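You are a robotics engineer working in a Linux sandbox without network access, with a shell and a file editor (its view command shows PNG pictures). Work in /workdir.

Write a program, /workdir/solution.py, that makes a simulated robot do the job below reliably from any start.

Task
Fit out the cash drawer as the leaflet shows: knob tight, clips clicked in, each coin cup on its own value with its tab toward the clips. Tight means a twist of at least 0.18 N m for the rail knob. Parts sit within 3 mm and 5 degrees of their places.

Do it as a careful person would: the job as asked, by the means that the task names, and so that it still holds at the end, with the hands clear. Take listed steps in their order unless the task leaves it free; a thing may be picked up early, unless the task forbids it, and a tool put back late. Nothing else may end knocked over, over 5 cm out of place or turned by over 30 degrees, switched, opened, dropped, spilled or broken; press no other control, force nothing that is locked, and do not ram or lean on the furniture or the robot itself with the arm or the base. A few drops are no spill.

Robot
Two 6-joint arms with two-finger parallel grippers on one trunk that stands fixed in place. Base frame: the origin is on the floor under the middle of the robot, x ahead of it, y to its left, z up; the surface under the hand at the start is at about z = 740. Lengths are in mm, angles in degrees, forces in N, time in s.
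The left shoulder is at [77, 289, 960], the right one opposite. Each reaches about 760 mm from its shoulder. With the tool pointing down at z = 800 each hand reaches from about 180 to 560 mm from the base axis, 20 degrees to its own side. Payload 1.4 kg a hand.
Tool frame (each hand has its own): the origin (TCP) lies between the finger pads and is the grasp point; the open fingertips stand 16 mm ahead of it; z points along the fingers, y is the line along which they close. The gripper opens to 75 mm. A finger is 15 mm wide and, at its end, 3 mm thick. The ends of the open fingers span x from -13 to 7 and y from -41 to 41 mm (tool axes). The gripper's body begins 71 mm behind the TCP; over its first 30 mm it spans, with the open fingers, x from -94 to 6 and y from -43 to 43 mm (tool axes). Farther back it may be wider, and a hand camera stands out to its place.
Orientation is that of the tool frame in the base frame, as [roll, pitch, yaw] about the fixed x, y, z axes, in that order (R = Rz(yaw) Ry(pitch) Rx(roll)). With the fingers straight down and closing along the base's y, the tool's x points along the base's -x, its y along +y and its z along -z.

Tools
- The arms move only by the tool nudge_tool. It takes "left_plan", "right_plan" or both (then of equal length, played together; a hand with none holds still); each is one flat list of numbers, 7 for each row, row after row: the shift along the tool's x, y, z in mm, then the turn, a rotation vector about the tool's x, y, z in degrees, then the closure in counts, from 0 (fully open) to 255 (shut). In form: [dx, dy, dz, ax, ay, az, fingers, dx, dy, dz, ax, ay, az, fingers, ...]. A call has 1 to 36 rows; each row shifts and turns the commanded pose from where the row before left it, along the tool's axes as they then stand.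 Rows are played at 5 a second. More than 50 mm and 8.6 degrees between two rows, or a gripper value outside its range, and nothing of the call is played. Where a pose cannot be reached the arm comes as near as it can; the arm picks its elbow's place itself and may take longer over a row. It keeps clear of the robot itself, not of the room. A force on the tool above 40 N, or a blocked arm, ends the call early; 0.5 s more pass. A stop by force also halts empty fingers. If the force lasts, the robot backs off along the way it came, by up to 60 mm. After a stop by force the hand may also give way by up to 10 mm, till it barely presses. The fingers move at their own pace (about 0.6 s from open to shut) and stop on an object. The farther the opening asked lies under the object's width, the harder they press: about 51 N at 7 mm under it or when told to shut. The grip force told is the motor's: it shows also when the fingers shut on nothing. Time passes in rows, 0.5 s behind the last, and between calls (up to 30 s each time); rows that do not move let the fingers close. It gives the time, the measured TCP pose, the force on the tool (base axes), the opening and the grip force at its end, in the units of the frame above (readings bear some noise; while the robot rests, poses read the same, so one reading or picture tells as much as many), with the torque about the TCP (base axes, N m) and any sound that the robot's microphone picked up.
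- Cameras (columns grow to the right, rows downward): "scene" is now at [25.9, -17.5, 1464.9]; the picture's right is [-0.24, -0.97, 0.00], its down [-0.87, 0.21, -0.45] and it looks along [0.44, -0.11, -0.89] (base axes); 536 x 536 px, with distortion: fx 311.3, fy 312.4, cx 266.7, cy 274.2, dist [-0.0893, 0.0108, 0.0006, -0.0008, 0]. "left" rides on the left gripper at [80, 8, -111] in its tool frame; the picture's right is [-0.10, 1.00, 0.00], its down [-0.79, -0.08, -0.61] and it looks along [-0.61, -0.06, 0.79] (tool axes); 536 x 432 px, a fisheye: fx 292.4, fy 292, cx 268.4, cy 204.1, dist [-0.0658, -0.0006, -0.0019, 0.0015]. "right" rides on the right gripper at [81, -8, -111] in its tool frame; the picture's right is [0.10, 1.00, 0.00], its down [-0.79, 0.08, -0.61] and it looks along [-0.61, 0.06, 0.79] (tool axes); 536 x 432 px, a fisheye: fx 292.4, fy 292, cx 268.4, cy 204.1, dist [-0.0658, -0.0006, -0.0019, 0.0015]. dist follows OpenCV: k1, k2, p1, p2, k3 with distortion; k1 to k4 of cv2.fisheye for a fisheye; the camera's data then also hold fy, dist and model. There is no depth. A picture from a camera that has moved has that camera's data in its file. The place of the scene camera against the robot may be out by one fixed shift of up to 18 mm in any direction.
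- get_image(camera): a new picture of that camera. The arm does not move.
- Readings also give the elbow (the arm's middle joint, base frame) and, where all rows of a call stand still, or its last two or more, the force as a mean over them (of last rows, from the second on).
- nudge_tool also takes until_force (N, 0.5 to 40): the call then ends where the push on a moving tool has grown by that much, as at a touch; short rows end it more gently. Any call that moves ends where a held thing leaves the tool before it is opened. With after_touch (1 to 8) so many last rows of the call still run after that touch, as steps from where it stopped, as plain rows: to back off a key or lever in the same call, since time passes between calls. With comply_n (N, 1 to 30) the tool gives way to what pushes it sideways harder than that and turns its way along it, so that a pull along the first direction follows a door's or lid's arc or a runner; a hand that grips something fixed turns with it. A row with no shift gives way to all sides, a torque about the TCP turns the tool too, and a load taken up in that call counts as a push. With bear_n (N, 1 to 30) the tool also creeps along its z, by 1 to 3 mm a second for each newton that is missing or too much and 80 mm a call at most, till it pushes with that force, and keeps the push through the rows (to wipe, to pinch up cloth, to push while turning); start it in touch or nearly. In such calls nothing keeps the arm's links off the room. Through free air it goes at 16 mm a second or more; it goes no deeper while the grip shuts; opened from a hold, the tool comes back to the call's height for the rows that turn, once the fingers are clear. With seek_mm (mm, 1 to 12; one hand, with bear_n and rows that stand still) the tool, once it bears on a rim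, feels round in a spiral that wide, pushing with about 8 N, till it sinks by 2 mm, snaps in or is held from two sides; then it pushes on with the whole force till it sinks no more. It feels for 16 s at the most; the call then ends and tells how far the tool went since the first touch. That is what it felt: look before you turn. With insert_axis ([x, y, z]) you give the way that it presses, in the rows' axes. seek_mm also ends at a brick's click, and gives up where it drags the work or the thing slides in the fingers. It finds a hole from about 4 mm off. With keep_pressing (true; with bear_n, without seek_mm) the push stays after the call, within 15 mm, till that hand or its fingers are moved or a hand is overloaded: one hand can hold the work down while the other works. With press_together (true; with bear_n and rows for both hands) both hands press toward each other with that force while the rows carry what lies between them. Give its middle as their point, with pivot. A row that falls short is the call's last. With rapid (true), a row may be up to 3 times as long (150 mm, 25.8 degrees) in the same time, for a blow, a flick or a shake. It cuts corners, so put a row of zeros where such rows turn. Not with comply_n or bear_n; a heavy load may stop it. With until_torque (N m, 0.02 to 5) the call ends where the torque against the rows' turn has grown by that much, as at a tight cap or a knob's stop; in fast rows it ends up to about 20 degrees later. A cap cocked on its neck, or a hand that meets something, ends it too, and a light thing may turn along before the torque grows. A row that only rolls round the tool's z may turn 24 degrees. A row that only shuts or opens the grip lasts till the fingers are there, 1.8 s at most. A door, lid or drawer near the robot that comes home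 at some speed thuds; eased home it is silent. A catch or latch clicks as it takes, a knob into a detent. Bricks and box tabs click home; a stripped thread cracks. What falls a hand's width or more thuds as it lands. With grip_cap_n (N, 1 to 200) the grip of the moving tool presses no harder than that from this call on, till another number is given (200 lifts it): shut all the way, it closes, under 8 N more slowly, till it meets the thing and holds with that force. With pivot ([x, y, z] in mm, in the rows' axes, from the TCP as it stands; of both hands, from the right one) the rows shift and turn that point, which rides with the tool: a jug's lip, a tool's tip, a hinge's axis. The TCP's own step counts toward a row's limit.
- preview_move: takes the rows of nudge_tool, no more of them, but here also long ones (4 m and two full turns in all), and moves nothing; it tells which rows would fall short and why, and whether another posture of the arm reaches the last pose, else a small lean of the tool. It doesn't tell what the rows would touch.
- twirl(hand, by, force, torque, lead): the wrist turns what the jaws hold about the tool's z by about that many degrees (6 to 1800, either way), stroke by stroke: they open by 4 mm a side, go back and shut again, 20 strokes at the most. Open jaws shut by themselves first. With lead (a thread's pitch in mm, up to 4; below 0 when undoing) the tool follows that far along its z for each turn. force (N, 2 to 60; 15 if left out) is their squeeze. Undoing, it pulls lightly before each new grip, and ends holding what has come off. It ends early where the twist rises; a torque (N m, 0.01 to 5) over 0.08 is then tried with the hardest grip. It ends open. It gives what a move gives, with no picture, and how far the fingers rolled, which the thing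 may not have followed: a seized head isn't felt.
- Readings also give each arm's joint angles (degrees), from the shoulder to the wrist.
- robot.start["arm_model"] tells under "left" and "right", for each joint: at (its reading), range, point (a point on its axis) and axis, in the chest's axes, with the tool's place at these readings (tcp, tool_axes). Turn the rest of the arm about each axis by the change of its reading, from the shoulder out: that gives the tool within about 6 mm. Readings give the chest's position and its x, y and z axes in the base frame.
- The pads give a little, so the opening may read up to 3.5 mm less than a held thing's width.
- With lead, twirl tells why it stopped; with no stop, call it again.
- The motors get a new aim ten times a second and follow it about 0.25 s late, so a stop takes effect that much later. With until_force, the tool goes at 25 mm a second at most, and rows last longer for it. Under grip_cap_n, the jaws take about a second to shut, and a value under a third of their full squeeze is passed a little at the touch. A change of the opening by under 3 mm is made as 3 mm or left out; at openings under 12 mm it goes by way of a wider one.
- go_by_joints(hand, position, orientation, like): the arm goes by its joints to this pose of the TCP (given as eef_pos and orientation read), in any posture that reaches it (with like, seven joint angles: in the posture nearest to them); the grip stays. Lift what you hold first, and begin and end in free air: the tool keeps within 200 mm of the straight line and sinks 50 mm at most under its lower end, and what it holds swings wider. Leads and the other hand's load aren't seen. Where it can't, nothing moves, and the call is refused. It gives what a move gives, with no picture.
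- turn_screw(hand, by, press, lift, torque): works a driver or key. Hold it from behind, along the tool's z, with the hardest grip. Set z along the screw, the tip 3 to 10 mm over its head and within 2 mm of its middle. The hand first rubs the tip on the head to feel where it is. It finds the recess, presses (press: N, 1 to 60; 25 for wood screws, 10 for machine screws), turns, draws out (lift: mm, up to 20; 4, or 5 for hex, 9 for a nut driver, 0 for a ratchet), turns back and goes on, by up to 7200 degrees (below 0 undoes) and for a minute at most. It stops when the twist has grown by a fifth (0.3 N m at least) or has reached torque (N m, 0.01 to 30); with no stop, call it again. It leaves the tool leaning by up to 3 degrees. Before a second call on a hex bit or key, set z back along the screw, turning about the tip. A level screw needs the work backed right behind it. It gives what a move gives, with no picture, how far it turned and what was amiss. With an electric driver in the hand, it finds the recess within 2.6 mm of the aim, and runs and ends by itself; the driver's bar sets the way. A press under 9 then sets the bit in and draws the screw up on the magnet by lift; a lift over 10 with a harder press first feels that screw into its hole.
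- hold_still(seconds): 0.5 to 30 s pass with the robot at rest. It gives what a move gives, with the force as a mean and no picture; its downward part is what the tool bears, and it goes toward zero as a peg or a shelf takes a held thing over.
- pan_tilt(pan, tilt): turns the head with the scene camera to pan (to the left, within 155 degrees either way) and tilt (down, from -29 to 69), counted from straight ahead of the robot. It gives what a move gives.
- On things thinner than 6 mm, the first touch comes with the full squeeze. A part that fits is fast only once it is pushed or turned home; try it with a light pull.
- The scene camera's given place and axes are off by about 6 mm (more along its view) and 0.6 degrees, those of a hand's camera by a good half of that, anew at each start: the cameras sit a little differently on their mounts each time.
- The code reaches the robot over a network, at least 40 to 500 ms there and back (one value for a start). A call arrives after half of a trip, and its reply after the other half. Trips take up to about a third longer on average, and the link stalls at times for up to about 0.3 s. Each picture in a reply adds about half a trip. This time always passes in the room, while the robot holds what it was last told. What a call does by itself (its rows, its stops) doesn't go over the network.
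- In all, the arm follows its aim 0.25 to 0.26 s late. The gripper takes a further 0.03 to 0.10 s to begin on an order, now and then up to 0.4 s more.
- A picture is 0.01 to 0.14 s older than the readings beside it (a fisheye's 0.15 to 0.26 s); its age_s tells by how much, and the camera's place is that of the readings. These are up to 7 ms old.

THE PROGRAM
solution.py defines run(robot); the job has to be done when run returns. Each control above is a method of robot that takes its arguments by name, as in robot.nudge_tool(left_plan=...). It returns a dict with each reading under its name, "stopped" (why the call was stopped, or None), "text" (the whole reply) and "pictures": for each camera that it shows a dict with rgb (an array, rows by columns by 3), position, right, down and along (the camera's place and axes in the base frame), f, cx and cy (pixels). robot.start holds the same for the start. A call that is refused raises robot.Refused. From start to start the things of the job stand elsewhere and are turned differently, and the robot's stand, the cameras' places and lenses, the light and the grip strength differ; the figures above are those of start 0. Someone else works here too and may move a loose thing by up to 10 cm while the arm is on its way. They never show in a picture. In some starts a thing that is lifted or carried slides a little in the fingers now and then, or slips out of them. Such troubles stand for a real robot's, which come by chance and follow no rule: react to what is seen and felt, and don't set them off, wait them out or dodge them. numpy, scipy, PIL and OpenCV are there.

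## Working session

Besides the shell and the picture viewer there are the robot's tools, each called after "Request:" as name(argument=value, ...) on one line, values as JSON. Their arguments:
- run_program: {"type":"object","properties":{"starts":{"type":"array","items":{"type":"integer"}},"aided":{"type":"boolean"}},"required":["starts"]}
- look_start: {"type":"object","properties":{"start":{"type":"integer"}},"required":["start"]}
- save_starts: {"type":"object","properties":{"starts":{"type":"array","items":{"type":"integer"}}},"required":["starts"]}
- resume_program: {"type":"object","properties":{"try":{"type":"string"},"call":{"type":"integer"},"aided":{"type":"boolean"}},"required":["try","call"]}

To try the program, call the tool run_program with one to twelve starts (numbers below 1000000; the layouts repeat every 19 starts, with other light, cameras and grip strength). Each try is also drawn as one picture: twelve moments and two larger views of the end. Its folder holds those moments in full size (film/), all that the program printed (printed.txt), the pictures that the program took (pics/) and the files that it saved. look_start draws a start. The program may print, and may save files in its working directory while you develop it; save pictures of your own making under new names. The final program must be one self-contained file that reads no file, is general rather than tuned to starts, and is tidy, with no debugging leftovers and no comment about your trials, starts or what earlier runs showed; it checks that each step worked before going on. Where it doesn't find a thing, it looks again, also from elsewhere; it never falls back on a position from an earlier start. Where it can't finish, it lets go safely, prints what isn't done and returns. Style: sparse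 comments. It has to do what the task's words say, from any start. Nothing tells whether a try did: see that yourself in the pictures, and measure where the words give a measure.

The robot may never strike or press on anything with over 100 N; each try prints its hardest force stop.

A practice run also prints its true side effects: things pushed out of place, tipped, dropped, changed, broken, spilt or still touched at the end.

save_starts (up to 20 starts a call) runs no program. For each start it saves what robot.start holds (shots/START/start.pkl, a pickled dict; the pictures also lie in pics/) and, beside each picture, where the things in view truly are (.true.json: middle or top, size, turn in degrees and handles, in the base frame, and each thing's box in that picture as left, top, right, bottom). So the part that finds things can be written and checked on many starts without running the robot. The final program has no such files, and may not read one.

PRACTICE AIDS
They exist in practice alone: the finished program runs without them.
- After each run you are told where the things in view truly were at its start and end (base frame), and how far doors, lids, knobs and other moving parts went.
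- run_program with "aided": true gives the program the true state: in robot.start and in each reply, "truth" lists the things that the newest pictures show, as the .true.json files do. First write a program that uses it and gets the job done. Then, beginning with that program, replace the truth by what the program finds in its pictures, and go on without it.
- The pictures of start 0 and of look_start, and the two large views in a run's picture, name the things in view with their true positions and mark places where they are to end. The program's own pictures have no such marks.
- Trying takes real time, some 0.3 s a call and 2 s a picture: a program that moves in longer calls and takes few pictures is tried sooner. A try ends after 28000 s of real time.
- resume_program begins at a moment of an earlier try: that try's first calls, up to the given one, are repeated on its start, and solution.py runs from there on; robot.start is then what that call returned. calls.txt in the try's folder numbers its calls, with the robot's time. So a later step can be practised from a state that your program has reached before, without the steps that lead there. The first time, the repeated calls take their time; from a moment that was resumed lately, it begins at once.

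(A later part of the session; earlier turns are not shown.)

```bash
cd /workdir && ls -la . dev runs && wc -l dev/*.py *.py
```

```text
.:
total 14092
drwxr-xr-x  8 agent agent     4096 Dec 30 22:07 .
drwxr-xr-x 22 root  root      4096 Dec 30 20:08 ..
-rw-r--r--  1 agent agent     1418 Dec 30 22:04 P.pkl
-rw-r--r--  1 agent agent     1724 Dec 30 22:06 P3.pkl
-rw-r--r--  1 agent agent     1856 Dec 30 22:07 P4.pkl
-rw-r--r--  1 agent agent     1942 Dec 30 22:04 ba.py
drwxr-xr-x  2 agent agent     4096 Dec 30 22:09 dev
-rw-r--r--  1 agent agent 14256128 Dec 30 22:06 floor.npy
-rw-r--r--  1 agent agent     1127 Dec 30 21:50 kin_test.py
-rw-r--r--  1 agent agent      598 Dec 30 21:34 lay.py
-rw-r--r--  1 agent agent      101 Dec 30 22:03 lib.py
-rw-r--r--  1 agent agent      706 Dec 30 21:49 mont.py
-rw-r--r--  1 agent agent     3434 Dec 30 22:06 par.py
drwxr-xr-x  2 agent agent     4096 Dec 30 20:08 pics
drwxr-xr-x 10 agent agent     4096 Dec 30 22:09 runs
drwxr-xr-x 21 agent agent     4096 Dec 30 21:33 shots
-rw-r--r--  1 agent agent    10001 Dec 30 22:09 solution.py
drwxr-xr-x  3 agent agent     4096 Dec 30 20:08 start0
-rw-r--r--  1 agent agent     1710 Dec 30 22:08 t.py
-rw-r--r--  1 agent agent      789 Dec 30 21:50 t_k.py
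-rw-r--r--  1 agent agent     2053 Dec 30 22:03 tools.py
-rw-r--r--  1 agent agent      263 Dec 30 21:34 up.py
drwxr-xr-x  2 agent agent     4096 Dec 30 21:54 v
-rw-r--r--  1 agent agent    15410 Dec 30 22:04 views.pkl
-rw-r--r--  1 agent agent    15444 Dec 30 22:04 views2.pkl
-rw-r--r--  1 agent agent    15444 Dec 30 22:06 views3.pkl
-rw-r--r--  1 agent agent    15444 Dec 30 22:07 views4.pkl
-rw-r--r--  1 agent agent      945 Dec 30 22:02 zoom.py

dev:
total 60
drwxr-xr-x 2 agent agent  4096 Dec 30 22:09 .
drwxr-xr-x 8 agent agent  4096 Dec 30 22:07 ..
-rw-r--r-- 1 agent agent  2234 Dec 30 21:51 a0.py
-rw-r--r-- 1 agent agent  1273 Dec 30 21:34 base0.py
-rw-r--r-- 1 agent agent  1147 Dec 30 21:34 e1.py
-rw-r--r-- 1 agent agent  1593 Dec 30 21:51 e2.py
-rw-r--r-- 1 agent agent  1295 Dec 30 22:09 e3.py
-rw-r--r-- 1 agent agent  1631 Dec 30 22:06 glyph.py
-rw-r--r-- 1 agent agent  3524 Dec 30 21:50 k0.py
-rw-r--r-- 1 agent agent  2948 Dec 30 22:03 k1.py
-rw-r--r-- 1 agent agent 17286 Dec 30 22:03 v0.py

runs:
total 40
drwxr-xr-x 10 agent agent 4096 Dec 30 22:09 .
drwxr-xr-x  8 agent agent 4096 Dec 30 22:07 ..
drwxr-xr-x  3 agent agent 4096 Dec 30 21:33 002_start1
drwxr-xr-x  4 agent agent 4096 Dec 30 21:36 003_start12
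drwxr-xr-x  4 agent agent 4096 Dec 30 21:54 004_start12
drwxr-xr-x  4 agent agent 4096 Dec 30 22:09 005_start10
drwxr-xr-x  4 agent agent 4096 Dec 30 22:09 005_start14
drwxr-xr-x  4 agent agent 4096 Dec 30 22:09 005_start6
drwxr-xr-x  4 agent agent 4096 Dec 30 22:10 006_start10
drwxr-xr-x  4 agent agent 4096 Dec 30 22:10 006_start6
   54 dev/a0.py
   26 dev/base0.py
   14 dev/e1.py
   26 dev/e2.py
   31 dev/e3.py
   26 dev/glyph.py
  122 dev/k0.py
   66 dev/k1.py
  309 dev/v0.py
   29 ba.py
   21 kin_test.py
   13 lay.py
    1 lib.py
   12 mont.py
   54 par.py
  273 solution.py
   25 t.py
   16 t_k.py
   36 tools.py
    6 up.py
   19 zoom.py
 1179 total
```

```bash
cd /workdir && cat dev/k0.py dev/k1.py dev/v0.py
```

```text
import math
import time
import numpy as np
import cv2
from scipy.spatial.transform import Rotation

X, Y, Z = np.eye(3)
DOWN = np.diag([-1.0, 1.0, -1.0])


def rot(v):
    return cv2.Rodrigues(np.radians(np.asarray(v, float)))[0]


def rotvec(R):
    return Rotation.from_matrix(R).as_rotvec(degrees=True)


def rx(a):
    c, s = math.cos(math.radians(a)), math.sin(math.radians(a))
    return np.array([[1, 0, 0], [0, c, -s], [0, s, c]])


def ry(a):
    c, s = math.cos(math.radians(a)), math.sin(math.radians(a))
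    return np.array([[c, 0, s], [0, 1, 0], [-s, 0, c]])


def rz(a):
    c, s = math.cos(math.radians(a)), math.sin(math.radians(a))
    return np.array([[c, -s, 0], [s, c, 0], [0, 0, 1]])


def pose(p=(0, 0, 0), R=None):
    T = np.eye(4)
    T[:3, 3] = p
    if R is not None:
        T[:3, :3] = R
    return T


def inv(T):
    return pose(-T[:3, :3].T @ T[:3, 3], T[:3, :3].T)


def apply(T, P):
    return np.asarray(P, float) @ T[:3, :3].T + T[:3, 3]


def shifted(T, d):
    return pose(T[:3, 3] + d, T[:3, :3])


def unit(v):
    return np.asarray(v, float) / np.linalg.norm(v)


def wrap(a):
    return (a + 180.0) % 360.0 - 180.0


def heading(v):
    return math.degrees(math.atan2(v[1], v[0]))


def gap_between(A, B):
    c = (np.trace(A[:3, :3].T @ B[:3, :3]) - 1) / 2
    return float(np.linalg.norm(A[:3, 3] - B[:3, 3])), math.degrees(math.acos(max(-1, min(1, c))))


def blend(A, B, t):
    return pose(A[:3, 3] + t * (B[:3, 3] - A[:3, 3]), A[:3, :3] @ rot(t * rotvec(A[:3, :3].T @ B[:3, :3])))


def hand_down(yaw=0.0, pitch=0.0, roll=0.0):
    """Fingers down; the camera looks toward yaw, and pitch swings the fingertips that way."""
    return rz(yaw) @ ry(-pitch) @ rx(roll) @ DOWN


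UPPER, FORE, FORE_RISE, WRIST = 264.0, 245.0, 60.0, 74.0
TCP_FROM_WRIST = np.array([44.0, 0.0, 166.3])
LOW = np.array([-140.0, -88, 2, -88, -88, -118])
HIGH = np.array([140.0, 118, 175, 88, 88, 118])


def forward(side, q):
    """q: base yaw, shoulder, elbow, wrist pitch, wrist yaw, roll, alike for both arms."""
    R0 = rz(q[0])
    p = np.array([60.0, 300.0 * side, 960.0]) + R0 @ (20 * X + ry(q[1]) @ (UPPER * Z))
    p = p + R0 @ ry(q[1] + q[2] - 90) @ np.array([FORE, 0, FORE_RISE])
    R = R0 @ ry(q[1] + q[2] + q[3] - 180)
    p = p - R @ (WRIST * Z)
    R = R @ rx(q[4]) @ rz(q[5]) @ DOWN
    return pose(p + R @ TCP_FROM_WRIST, R)


def inverse(side, T):
    R = T[:3, :3]
    w = T[:3, 3] - R @ TCP_FROM_WRIST - (60.0, 300.0 * side, 960.0)
    yaw = heading(w)
    M = rz(-yaw) @ R @ DOWN
    lean = math.degrees(math.atan2(M[0, 2], M[2, 2]))
    sway = -math.degrees(math.asin(max(-1, min(1, M[1, 2]))))
    roll = math.degrees(math.atan2(M[1, 0], M[1, 1]))
    r = math.hypot(w[0], w[1]) - 20 + WRIST * math.sin(math.radians(lean))
    h = w[2] + WRIST * math.cos(math.radians(lean))
    fore = math.hypot(FORE, FORE_RISE)
    c = (r * r + h * h - UPPER ** 2 - fore ** 2) / (2 * UPPER * fore)
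    if abs(c) >= 1:
        return None
    bend = math.acos(c)
    shoulder = math.degrees(math.atan2(r, h) - math.atan2(fore * math.sin(bend), UPPER + fore * math.cos(bend)))
    elbow = math.degrees(bend + math.atan2(FORE_RISE, FORE))
    return np.array([yaw, shoulder, elbow, wrap(lean + 180 - shoulder - elbow), sway, roll])


def slack(side, T):
    """Degrees left to the nearest joint limit or to the stretched elbow; below 0 is out of reach."""
    q = inverse(side, T)
    if q is None:
        return -99.0
    return float(min((q - LOW).min(), (HIGH - q).min(), (q[2] - 26) / 2))


class View:
    """A picture with its lens and the pose of its camera (x right, y down, z ahead)."""

    def __init__(self, data):
        self.rgb = np.ascontiguousarray(data["rgb"], dtype=np.uint8)
        self.height, self.width = self.rgb.shape[:2]
        self.f = np.array([data["f"], data.get("fy", data["f"])], float)
        self.centre = np.array([data["cx"], data["cy"]], float)
        self.dist = list(data.get("dist", [])) + [0.0] * 5
        self.fisheye = data.get("model") == "fisheye"
        u, _, vt = np.linalg.svd(np.array([data["right"], data["down"], data["along"]], float).T)
        self.T = pose(data["position"], u @ vt)
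        self.smooth = self.rgb.astype(np.float32)
        self.gradients = {}

    def slopes(self, blur):
        if blur not in self.gradients:
            soft = cv2.GaussianBlur(self.smooth, (0, 0), blur)
            self.gradients[blur] = [cv2.Sobel(soft, -1, dx, 1 - dx, scale=1 / 8) for dx in (1, 0)]
        return self.gradients[blur]

    def pixels(self, C):
        """Pixels of points given in the camera's frame."""
        k = self.dist
        if self.fisheye:
            r = np.hypot(C[..., 0], C[..., 1]) + 1e-9
            a = np.arctan2(r, C[..., 2])
            s = np.minimum(a, 1.4) ** 2
            m = C[..., :2] * (a * (1 + s * (k[0] + s * (k[1] + s * (k[2] + s * k[3])))) / r)[..., None]
        else:
            z = np.maximum(C[..., 2], 1.0)
            x, y = C[..., 0] / z, C[..., 1] / z
            s = np.minimum(x * x + y * y, 2.5)
            g = 1 + s * (k[0] + s * (k[1] + s * k[4]))
            m = np.stack([x * g + 2 * k[2] * x * y + k[3] * (s + 2 * x * x),
                          y * g + k[2] * (s + 2 * y * y) + 2 * k[3] * x * y], -1)
        return m * self.f + self.centre

    def project(self, P):
        return self.pixels(apply(inv(self.T), P))

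    def rays(self, uv):
        """Directions in the base frame of the rays through these pixels."""
        m = (np.asarray(uv, float) - self.centre) / self.f
        guess = m.copy()
        for _ in range(12):
            if self.fisheye:
                a = np.linalg.norm(guess, axis=-1, keepdims=True) + 1e-9
                C = np.concatenate([guess / a * np.sin(a), np.cos(a)], -1)
            else:
                C = np.concatenate([guess, np.ones_like(guess[..., :1])], -1)
            guess = guess + m - (self.pixels(C) - self.centre) / self.f
        return (C / np.linalg.norm(C, axis=-1, keepdims=True)) @ self.T[:3, :3].T

    def at_height(self, uv, z):
        d = self.rays(uv)
        return self.T[:3, 3] + d * ((z - self.T[2, 3]) / np.minimum(d[..., 2:], -1e-3))

    def inside(self, uv, margin=3):
        ok = (uv[..., 0] > margin) & (uv[..., 0] < self.width - 1 - margin)
        ok &= (uv[..., 1] > margin) & (uv[..., 1] < self.height - 1 - margin)
        if self.fisheye:
            ok &= np.linalg.norm(uv - self.centre, axis=-1) < 268 - margin
        return ok


PAINTS = {
    "room": (110, 100, 90), "table": (195, 160, 108), "mat": (112, 142, 178), "wood": (165, 130, 78),
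    "drawer": (62, 62, 66), "hole": (22, 24, 28), "front": (195, 195, 190), "print": (205, 205, 200),
    "divider": (160, 163, 170), "steel": (135, 135, 135), "clip": (62, 112, 195), "knob": (190, 38, 42),
    "hand": (62, 62, 62), "paper": (215, 210, 205),
    "white": (215, 215, 215), "grey": (125, 127, 132), "red": (175, 32, 40), "blue": (40, 75, 160),
    "orange": (205, 105, 35), "green": (30, 115, 50), "yellow": (205, 180, 35), "purple": (100, 55, 165),
}
PAINT = {name: i for i, name in enumerate(PAINTS)}
COLOURS = np.array(list(PAINTS.values()), float)
CREASE, ROUND, PRINTED, UNSEEN = range(4)


class Model:
    """Convex solids and printed outlines, with the edges that a picture of them shows."""

    def __init__(self):
        self.solids, self.lines = [], []

    def loft(self, lower, upper, paint, edges=True):
        a, b = np.array(lower, float), np.array(upper, float)
        a2, b2 = np.roll(a, -1, 0), np.roll(b, -1, 0)
        middle = (a.mean(0) + b.mean(0)) / 2
        normals = np.vstack([np.cross(b2 - a, b - a2), np.cross(a, a2).sum(0), np.cross(b, b2).sum(0)])
        points = np.vstack([(a + a2 + b + b2) / 4, a.mean(0), b.mean(0)])
        normals /= np.linalg.norm(normals, axis=1, keepdims=True)
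        normals *= np.sign(((points - middle) * normals).sum(1))[:, None]
        self.solids.append((np.c_[normals, (normals * points).sum(1)], np.vstack([a, b]), PAINT[paint]))
        if edges:
            for i in range(len(a)):
                for p, q, other in ((a[i], a2[i], -2), (b[i], b2[i], -1), (a[i], b[i], (i - 1) % len(a))):
                    kind = ROUND if normals[i] @ normals[other] > 0.7 else CREASE
                    self.lines.append([*p, *q, *normals[i], *normals[other], kind, 0])
        return self

    def prism(self, corners, z0, z1, paint, edges=True):
        return self.loft([(x, y, z0) for x, y in corners], [(x, y, z1) for x, y in corners], paint, edges)

    def box(self, x0, x1, y0, y1, z0, z1, paint, edges=True):
        return self.prism([(x0, y0), (x1, y0), (x1, y1), (x0, y1)], z0, z1, paint, edges)

    def rod(self, a, b, radius, paint, end_radius=None, sides=12, edges=True):
        axis = unit(np.subtract(b, a))
        u = unit(np.cross(axis, X if abs(axis[0]) < 0.8 else Y))
        t = np.arange(sides)[:, None] * 2 * np.pi / sides
        ring = (np.cos(t) * u + np.sin(t) * np.cross(axis, u)) * (1 + 3.3 / sides ** 2)
        return self.loft(a + radius * ring, b + (end_radius or radius) * ring, paint, edges)

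    def outline(self, points, normal, paint):
        """A patch of paint on a face; its corners run anticlockwise, seen from outside."""
        points = np.array(points, float)
        for p, q in zip(points, np.roll(points, -1, 0)):
            self.lines.append([*p, *q, *normal, *np.cross(normal, unit(q - p)), PRINTED, PAINT[paint]])
        return self

    def done(self):
        self.planes = [s[0].astype(np.float32) for s in self.solids]
        self.paints = np.array([s[2] for s in self.solids])
        self.lo = np.array([s[1].min(0) for s in self.solids])
        self.hi = np.array([s[1].max(0) for s in self.solids])
        self.corners = np.vstack([s[1] for s in self.solids])
        self.middle = (self.lo.min(0) + self.hi.max(0)) / 2
        self.radius = np.linalg.norm(self.corners - self.middle, axis=1).max()
        self.lines = L = np.array(self.lines, float).reshape(-1, 14)
        counts = np.maximum(1, np.ceil(np.linalg.norm(L[:, 3:6] - L[:, :3], axis=1) / 12)).astype(int)
        self.piece = np.repeat(np.arange(len(L)), counts)
        self.span = 1.0 / counts[self.piece]
        self.begin = (np.arange(len(self.piece)) - np.repeat(np.cumsum(counts) - counts, counts)) * self.span
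        return self

    def along(self, line, t):
        return self.lines[line, :3] + t[:, None] * (self.lines[line, 3:6] - self.lines[line, :3])

    def cast(self, origin, rays):
        """Distance, paint and normal of the first surface that each ray meets."""
        depth, paint, normal = np.full(len(rays), np.inf), np.zeros(len(rays), int), np.zeros((len(rays), 3))
        to_middle = self.middle - origin
        near = np.flatnonzero(to_middle @ to_middle - np.maximum(rays @ to_middle, 0) ** 2 < self.radius ** 2)
        if not len(near):
            return depth, paint, normal
        d = rays[near].astype(np.float32)
        step = 1 / np.where(np.abs(d) < 1e-7, 1e-7, d)
        enter, leave = np.float32(0), np.float32(np.inf)
        for k in range(3):
            t0 = np.outer((self.lo[:, k] - origin[k]).astype(np.float32), step[:, k])
            t1 = np.outer((self.hi[:, k] - origin[k]).astype(np.float32), step[:, k])
            enter, leave = np.maximum(enter, np.minimum(t0, t1)), np.minimum(leave, np.maximum(t0, t1))
        met = enter <= leave
        for s in np.flatnonzero(met.any(1)):
            i = np.flatnonzero(met[s])
            planes = self.planes[s]
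            rate = d[i] @ planes[:, :3].T
            t = (planes[:, 3] - planes[:, :3] @ origin) / np.where(np.abs(rate) < 1e-7, 1e-7, rate)
            entries = np.where(rate <= -1e-7, t, -np.inf)
            face, first = entries.argmax(1), entries.max(1)
            hit = (first <= np.where(rate > -1e-7, t, np.inf).min(1)) & (first > 0) & (first < depth[near[i]])
            j = near[i[hit]]
            depth[j], paint[j], normal[j] = first[hit], self.paints[s], planes[face[hit], :3]
        return depth, paint, normal


def cast(bodies, origin, rays):
    """bodies: (model, pose) pairs."""
    depth, paint, normal = np.full(len(rays), 1e6), np.zeros(len(rays), int), np.zeros((len(rays), 3))
    for model, T in bodies:
        d, p, n = model.cast(apply(inv(T), origin), rays @ T[:3, :3])
        nearer = d < depth
        depth[nearer], paint[nearer], normal[nearer] = d[nearer], p[nearer], n[nearer] @ T[:3, :3].T
    return depth, paint, normal


class Edges:
    """Sample points on the edges of some bodies that a view shows, with the change of colour expected there."""

    def __init__(self, view, bodies, others, spacing=6.0, margin=4.0, most=900):
        eye, parts = view.T[:3, 3], []
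        for index, (model, T) in enumerate(bodies):
            local = apply(inv(T), eye)
            L = model.lines[model.piece]
            sight = model.along(model.piece, model.begin + model.span / 2) - local
            far = np.linalg.norm(sight, axis=1)
            front1, front2 = (sight * L[:, 6:9]).sum(1) < 0, (sight * L[:, 9:12]).sum(1) < 0
            kind = L[:, 12]
            seen = np.where(kind == CREASE, front1 | front2, np.where(kind == ROUND, front1 != front2, front1))
            seen &= (kind != PRINTED) | ((sight * L[:, 6:9]).sum(1) < -0.25 * far)
            length = np.linalg.norm(np.cross(L[:, 3:6] - L[:, :3], sight), axis=1) * model.span / far ** 2 * view.f[0]
            counts = (np.minimum(length, 80) / spacing + (np.arange(len(L)) * 0.618) % 1).astype(int) * seen
            k = np.repeat(np.arange(len(L)), counts)
            t = (np.arange(len(k)) - np.repeat(np.cumsum(counts) - counts, counts) + 0.5) / counts[k]
            line, t = model.piece[k], model.begin[k] + t * model.span[k]
            along = L[k, 3:6] - L[k, :3]
            reach = np.minimum(length[k] / model.span[k] / 3, spacing / 3)
            parts.append(np.c_[apply(T, model.along(line, t)), along @ T[:3, :3].T, L[k, 9:12] @ T[:3, :3].T,
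                               L[k, 12:14], reach, line, t, np.full(len(k), index)])
        S = np.vstack(parts)
        S = S[view.inside(view.project(S[:, :3]), 5) & ((S[:, :3] - eye) @ view.T[:3, 2] > 10)]
        if len(S) > 3 * most:
            S = S[np.linspace(0, len(S) - 1, 3 * most).astype(int)]
        P, n = S[:, :3], len(S)
        far = np.linalg.norm(P - eye, axis=1)
        sight = (P - eye) / far[:, None]
        across = np.cross(sight, S[:, 3:6])
        across /= np.linalg.norm(across, axis=1, keepdims=True) + 1e-9
        printed = S[:, 9] == PRINTED
        across[printed & ((across * S[:, 6:9]).sum(1) < 0)] *= -1

        def probe(among, offsets):
            rays = np.vstack([sight + across * np.reshape(o, (-1, 1)) for o in offsets])
            found = cast(among, eye, rays / np.linalg.norm(rays, axis=1, keepdims=True))
            return [f.reshape(len(offsets), n, *f.shape[1:]) for f in found]

        depth, paint, normal = probe(list(bodies) + list(others), (-0.12 / far, 0.12 / far))
        keep = (depth.min(0) > far - 1.5) & (depth.min(0) < far + 1.5)
        if others and margin:
            keep &= probe(others, (-margin / view.f[0], margin / view.f[0]))[0].min(0) > far - 4
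        paint[1, printed] = S[printed, 10]
        alike, level = paint[0] == paint[1], (normal[0] * normal[1]).sum(1) > 0.75
        keep &= ~(alike & level & (np.abs(depth[0] - depth[1]) < 4))
        colour = COLOURS[paint] * (0.72 + 0.28 * normal[..., 2:])
        change = colour[1] - colour[0]
        size = np.linalg.norm(change, axis=1)
        vague = np.isin(paint, (PAINT["room"], PAINT["steel"])).any(0)
        signed = ~vague & np.where(alike, np.abs(normal[0, :, 2] - normal[1, :, 2]) > 0.6, size > 55)
        weight = np.where(alike, np.where(level, 0.3, 0.6), np.where(signed, 1.0, 0.6))
        keep = np.flatnonzero(keep)
        if len(keep) > most:
            keep = keep[np.linspace(0, len(keep) - 1, most).astype(int)]
        self.view, self.P, self.count = view, P[keep], len(keep)
        self.uv = view.project(self.P)
        tangent = view.project(self.P + 0.01 * S[keep, 3:6]) - self.uv
        self.tangent = tangent / (np.linalg.norm(tangent, axis=1, keepdims=True) + 1e-12)
        self.normal = self.tangent[:, ::-1] * (1, -1)
        self.normal *= np.sign(((view.project(self.P + across[keep]) - self.uv) * self.normal).sum(1))[:, None]
        self.change = (change / (size[:, None] + 1e-9))[keep]
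        self.signed, self.weight, self.reach = signed[keep], weight[keep], S[keep, 11]
        self.paint, self.line, self.t, self.body = paint[:, keep], S[keep, 12].astype(int), S[keep, 13], S[keep, 14]
        self.half = np.where(alike, 2.5, 5.0)[keep]

    def strength(self, slope, pick=slice(None)):
        """slope: change of colour across each edge, samples by trials by 3. Gives a response from 0 to 1."""
        toward = np.einsum("nsc,nc->ns", slope, self.change[pick].astype(np.float32))
        size = np.sqrt(np.einsum("nsc,nsc->ns", slope, slope))
        return np.where(self.signed[pick, None], np.maximum(toward * 1.3 - 0.3 * size, 0), size * 0.8)

    def find(self, reach):
        """Offsets and strengths of up to three edges in the picture on each sample's normal."""
        s = np.arange(-reach - 2.5, reach + 2.6, 0.5)
        line = self.uv[:, None] + self.normal[:, None] * s[None, :, None]
        profile = 0
        for k in (-1, -0.33, 0.33, 1):
            at = (line + (self.tangent * self.reach[:, None] * k)[:, None]).astype(np.float32)
            profile = profile + cv2.remap(self.view.smooth, at, None, cv2.INTER_LINEAR, borderMode=cv2.BORDER_REPLICATE)
        x = np.arange(-4, 5) * 0.5
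        kernel = x * np.exp(-x * x / (2 * 0.7 ** 2))
        r = self.strength(cv2.filter2D(profile, -1, (kernel / (kernel @ x) / 4)[None].astype(np.float32)))[:, 4:-4]
        left, mid, right = r[:, :-2], r[:, 1:-1], r[:, 2:]
        offset = s[5:-5] + 0.25 * (left - right) / np.minimum(left - 2 * mid + right, -1e-6)
        mid = np.where((mid > left) & (mid >= right), np.maximum(mid - 1.0, 0), 0)
        best = np.argsort(-mid, 1)[:, :3]
        mid = np.take_along_axis(mid, best, 1)
        return np.take_along_axis(offset, best, 1), mid ** 2 / (mid ** 2 + self.half[:, None] ** 2)

    def motion(self, pivot):
        """Pixel shift of each sample for a shift (mm) and a turn (degrees) of the bodies about the pivot."""
        J = np.stack([self.view.project(self.P + 0.1 * e) - self.uv for e in np.eye(3)], -1) / 0.1
        return np.concatenate([J, np.cross((self.P - pivot)[:, None], J) * (math.pi / 180)], -1)


def twist(x, pivot):
    R = rot(x[3:])
    return pose(pivot - R @ pivot + x[:3], R)


def spread(shift, turn):
    """Root of the covariance for independent shifts and turns."""
    return np.diag(np.r_[np.broadcast_to(shift, 3), np.broadcast_to(turn, 3)].astype(float))


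class Fit:
    """Moves bodies as one till their edges lie on those of the views. scenes: (view, other bodies) pairs."""

    def __init__(self, scenes, bodies, pivot, root, search=True, starts=3, spacing=6.0, margin=4.0):
        self.scenes, self.bodies, self.pivot, self.root = scenes, bodies, np.array(pivot, float), root
        self.spacing, self.margin = spacing, margin
        zero = np.zeros(root.shape[1])
        trials = self.search(zero, starts) if search else [zero]
        if len(trials) > 1:
            trials = [self.refine(z, (5,), 300) for z in trials]
            trials = [max(trials, key=lambda t: t[1] - 0.002 * t[0] @ t[0])[0]]
        self.z, self.support = self.refine(trials[0], (4, 2.5), 900)
        self.move = twist(root @ self.z, self.pivot)
        self.T = self.move @ bodies[0][1]

    def edges(self, z, most):
        M = twist(self.root @ z, self.pivot)
        bodies = [(model, M @ T) for model, T in self.bodies]
        found = [Edges(view, bodies, others, self.spacing, self.margin, most) for view, others in self.scenes]
        return [e for e in found if e.count], self.pivot + self.root[:3] @ z

    def search(self, z, starts):
        edges, pivot = self.edges(z, 260)
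        if not edges:
            return [z]
        motions = [(e.motion(pivot) @ self.root).astype(np.float32) for e in edges]
        J = np.concatenate([np.einsum("nij,ni->nj", m, e.normal) for m, e in zip(motions, edges)])
        _, gain, axes = np.linalg.svd(J / math.sqrt(len(J)), full_matrices=False)
        if gain[0] < 1.0:
            return [z]
        step = 2.0
        while np.prod(2 * np.floor(2.6 * gain / step + 0.3) + 1) > 9000:
            step *= 1.1
        ticks = [np.arange(-int(2.6 * g / step + 0.3), int(2.6 * g / step + 0.3) + 1) * step / max(g, 1e-6) for g in gain]
        grid = np.stack(np.meshgrid(*ticks), -1).reshape(-1, len(gain))
        grid = grid[(grid ** 2).sum(1) < 11]

        def score(trials, blur):
            total = 0
            for e, m in zip(edges, motions):
                at = (e.uv[:, None] + (m @ (trials @ axes).T).transpose(0, 2, 1)).astype(np.float32)
                gx, gy = (cv2.remap(g, at, None, cv2.INTER_NEAREST) for g in e.view.slopes(blur))
                n = e.normal.astype(np.float32)[:, None, None]
                r = e.strength(gx * n[..., 0] + gy * n[..., 1]) * (blur / 1.2)
                total = total + e.weight @ (r / (r + 2 * e.half[:, None]))
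            return total / sum(e.weight.sum() for e in edges) - 0.002 * (trials ** 2).sum(1)

        def distinct(trials, scores, apart, count):
            chosen = []
            for i in np.argsort(-scores)[:400]:
                if len(chosen) < count and all(np.linalg.norm((trials[i] - c) * gain) > apart for c in chosen):
                    chosen.append(trials[i])
            return np.array(chosen)

        best = distinct(grid, score(grid, min(4, max(1, round(step * 0.6)))), 1.5 * step, 4 * starts)
        random = np.random.default_rng(0)
        for size in (0.6 * step, 0.3 * step):
            trials = best[:, None] + random.normal(size=(len(best), 80, len(gain))) * np.minimum(size / (gain + 1e-6), 0.8)
            trials[:, 0] = best
            scores = score(trials.reshape(-1, len(gain)), min(3, max(1, round(size)))).reshape(len(best), -1)
            best, scores = trials[np.arange(len(best)), scores.argmax(1)], scores.max(1)
        good = scores > scores.max() - 0.06
        return list(distinct(best[good], scores[good], 3.0, starts) @ axes)

    def refine(self, z, reaches, most):
        support, self.seen, self.used = 0.0, 0, []
        self.information = np.eye(len(z))
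        for reach in reaches:
            edges, pivot = self.edges(z, most)
            if sum(e.count for e in edges) < 6:
                break
            J = np.concatenate([np.einsum("nij,ni->nj", e.motion(pivot), e.normal) for e in edges]) @ self.root
            offset, strength = (np.concatenate(a) for a in zip(*(e.find(reach) for e in edges)))
            weight = np.concatenate([e.weight for e in edges])
            dz = np.zeros(len(z))
            for width in np.geomspace(reach / 2, 0.8, 7):
                miss = offset - (J @ dz)[:, None]
                like = strength * np.exp(-miss ** 2 / (2 * width ** 2))
                pick = like.argmax(1)[:, None]
                w = like.max(1) * weight
                JW = J.T * w / max(1.0, width) ** 2
                self.information = JW @ J + np.eye(len(z))
                dz = np.linalg.solve(self.information, JW @ np.take_along_axis(offset, pick, 1)[:, 0] - z)
            z = z + dz
            support, self.seen, self.used, self.liked = w.sum() / weight.sum(), len(w), edges, like.max(1)
        return z, support

    def covariance(self):
        return self.root @ np.linalg.solve(self.information, self.root.T)
```

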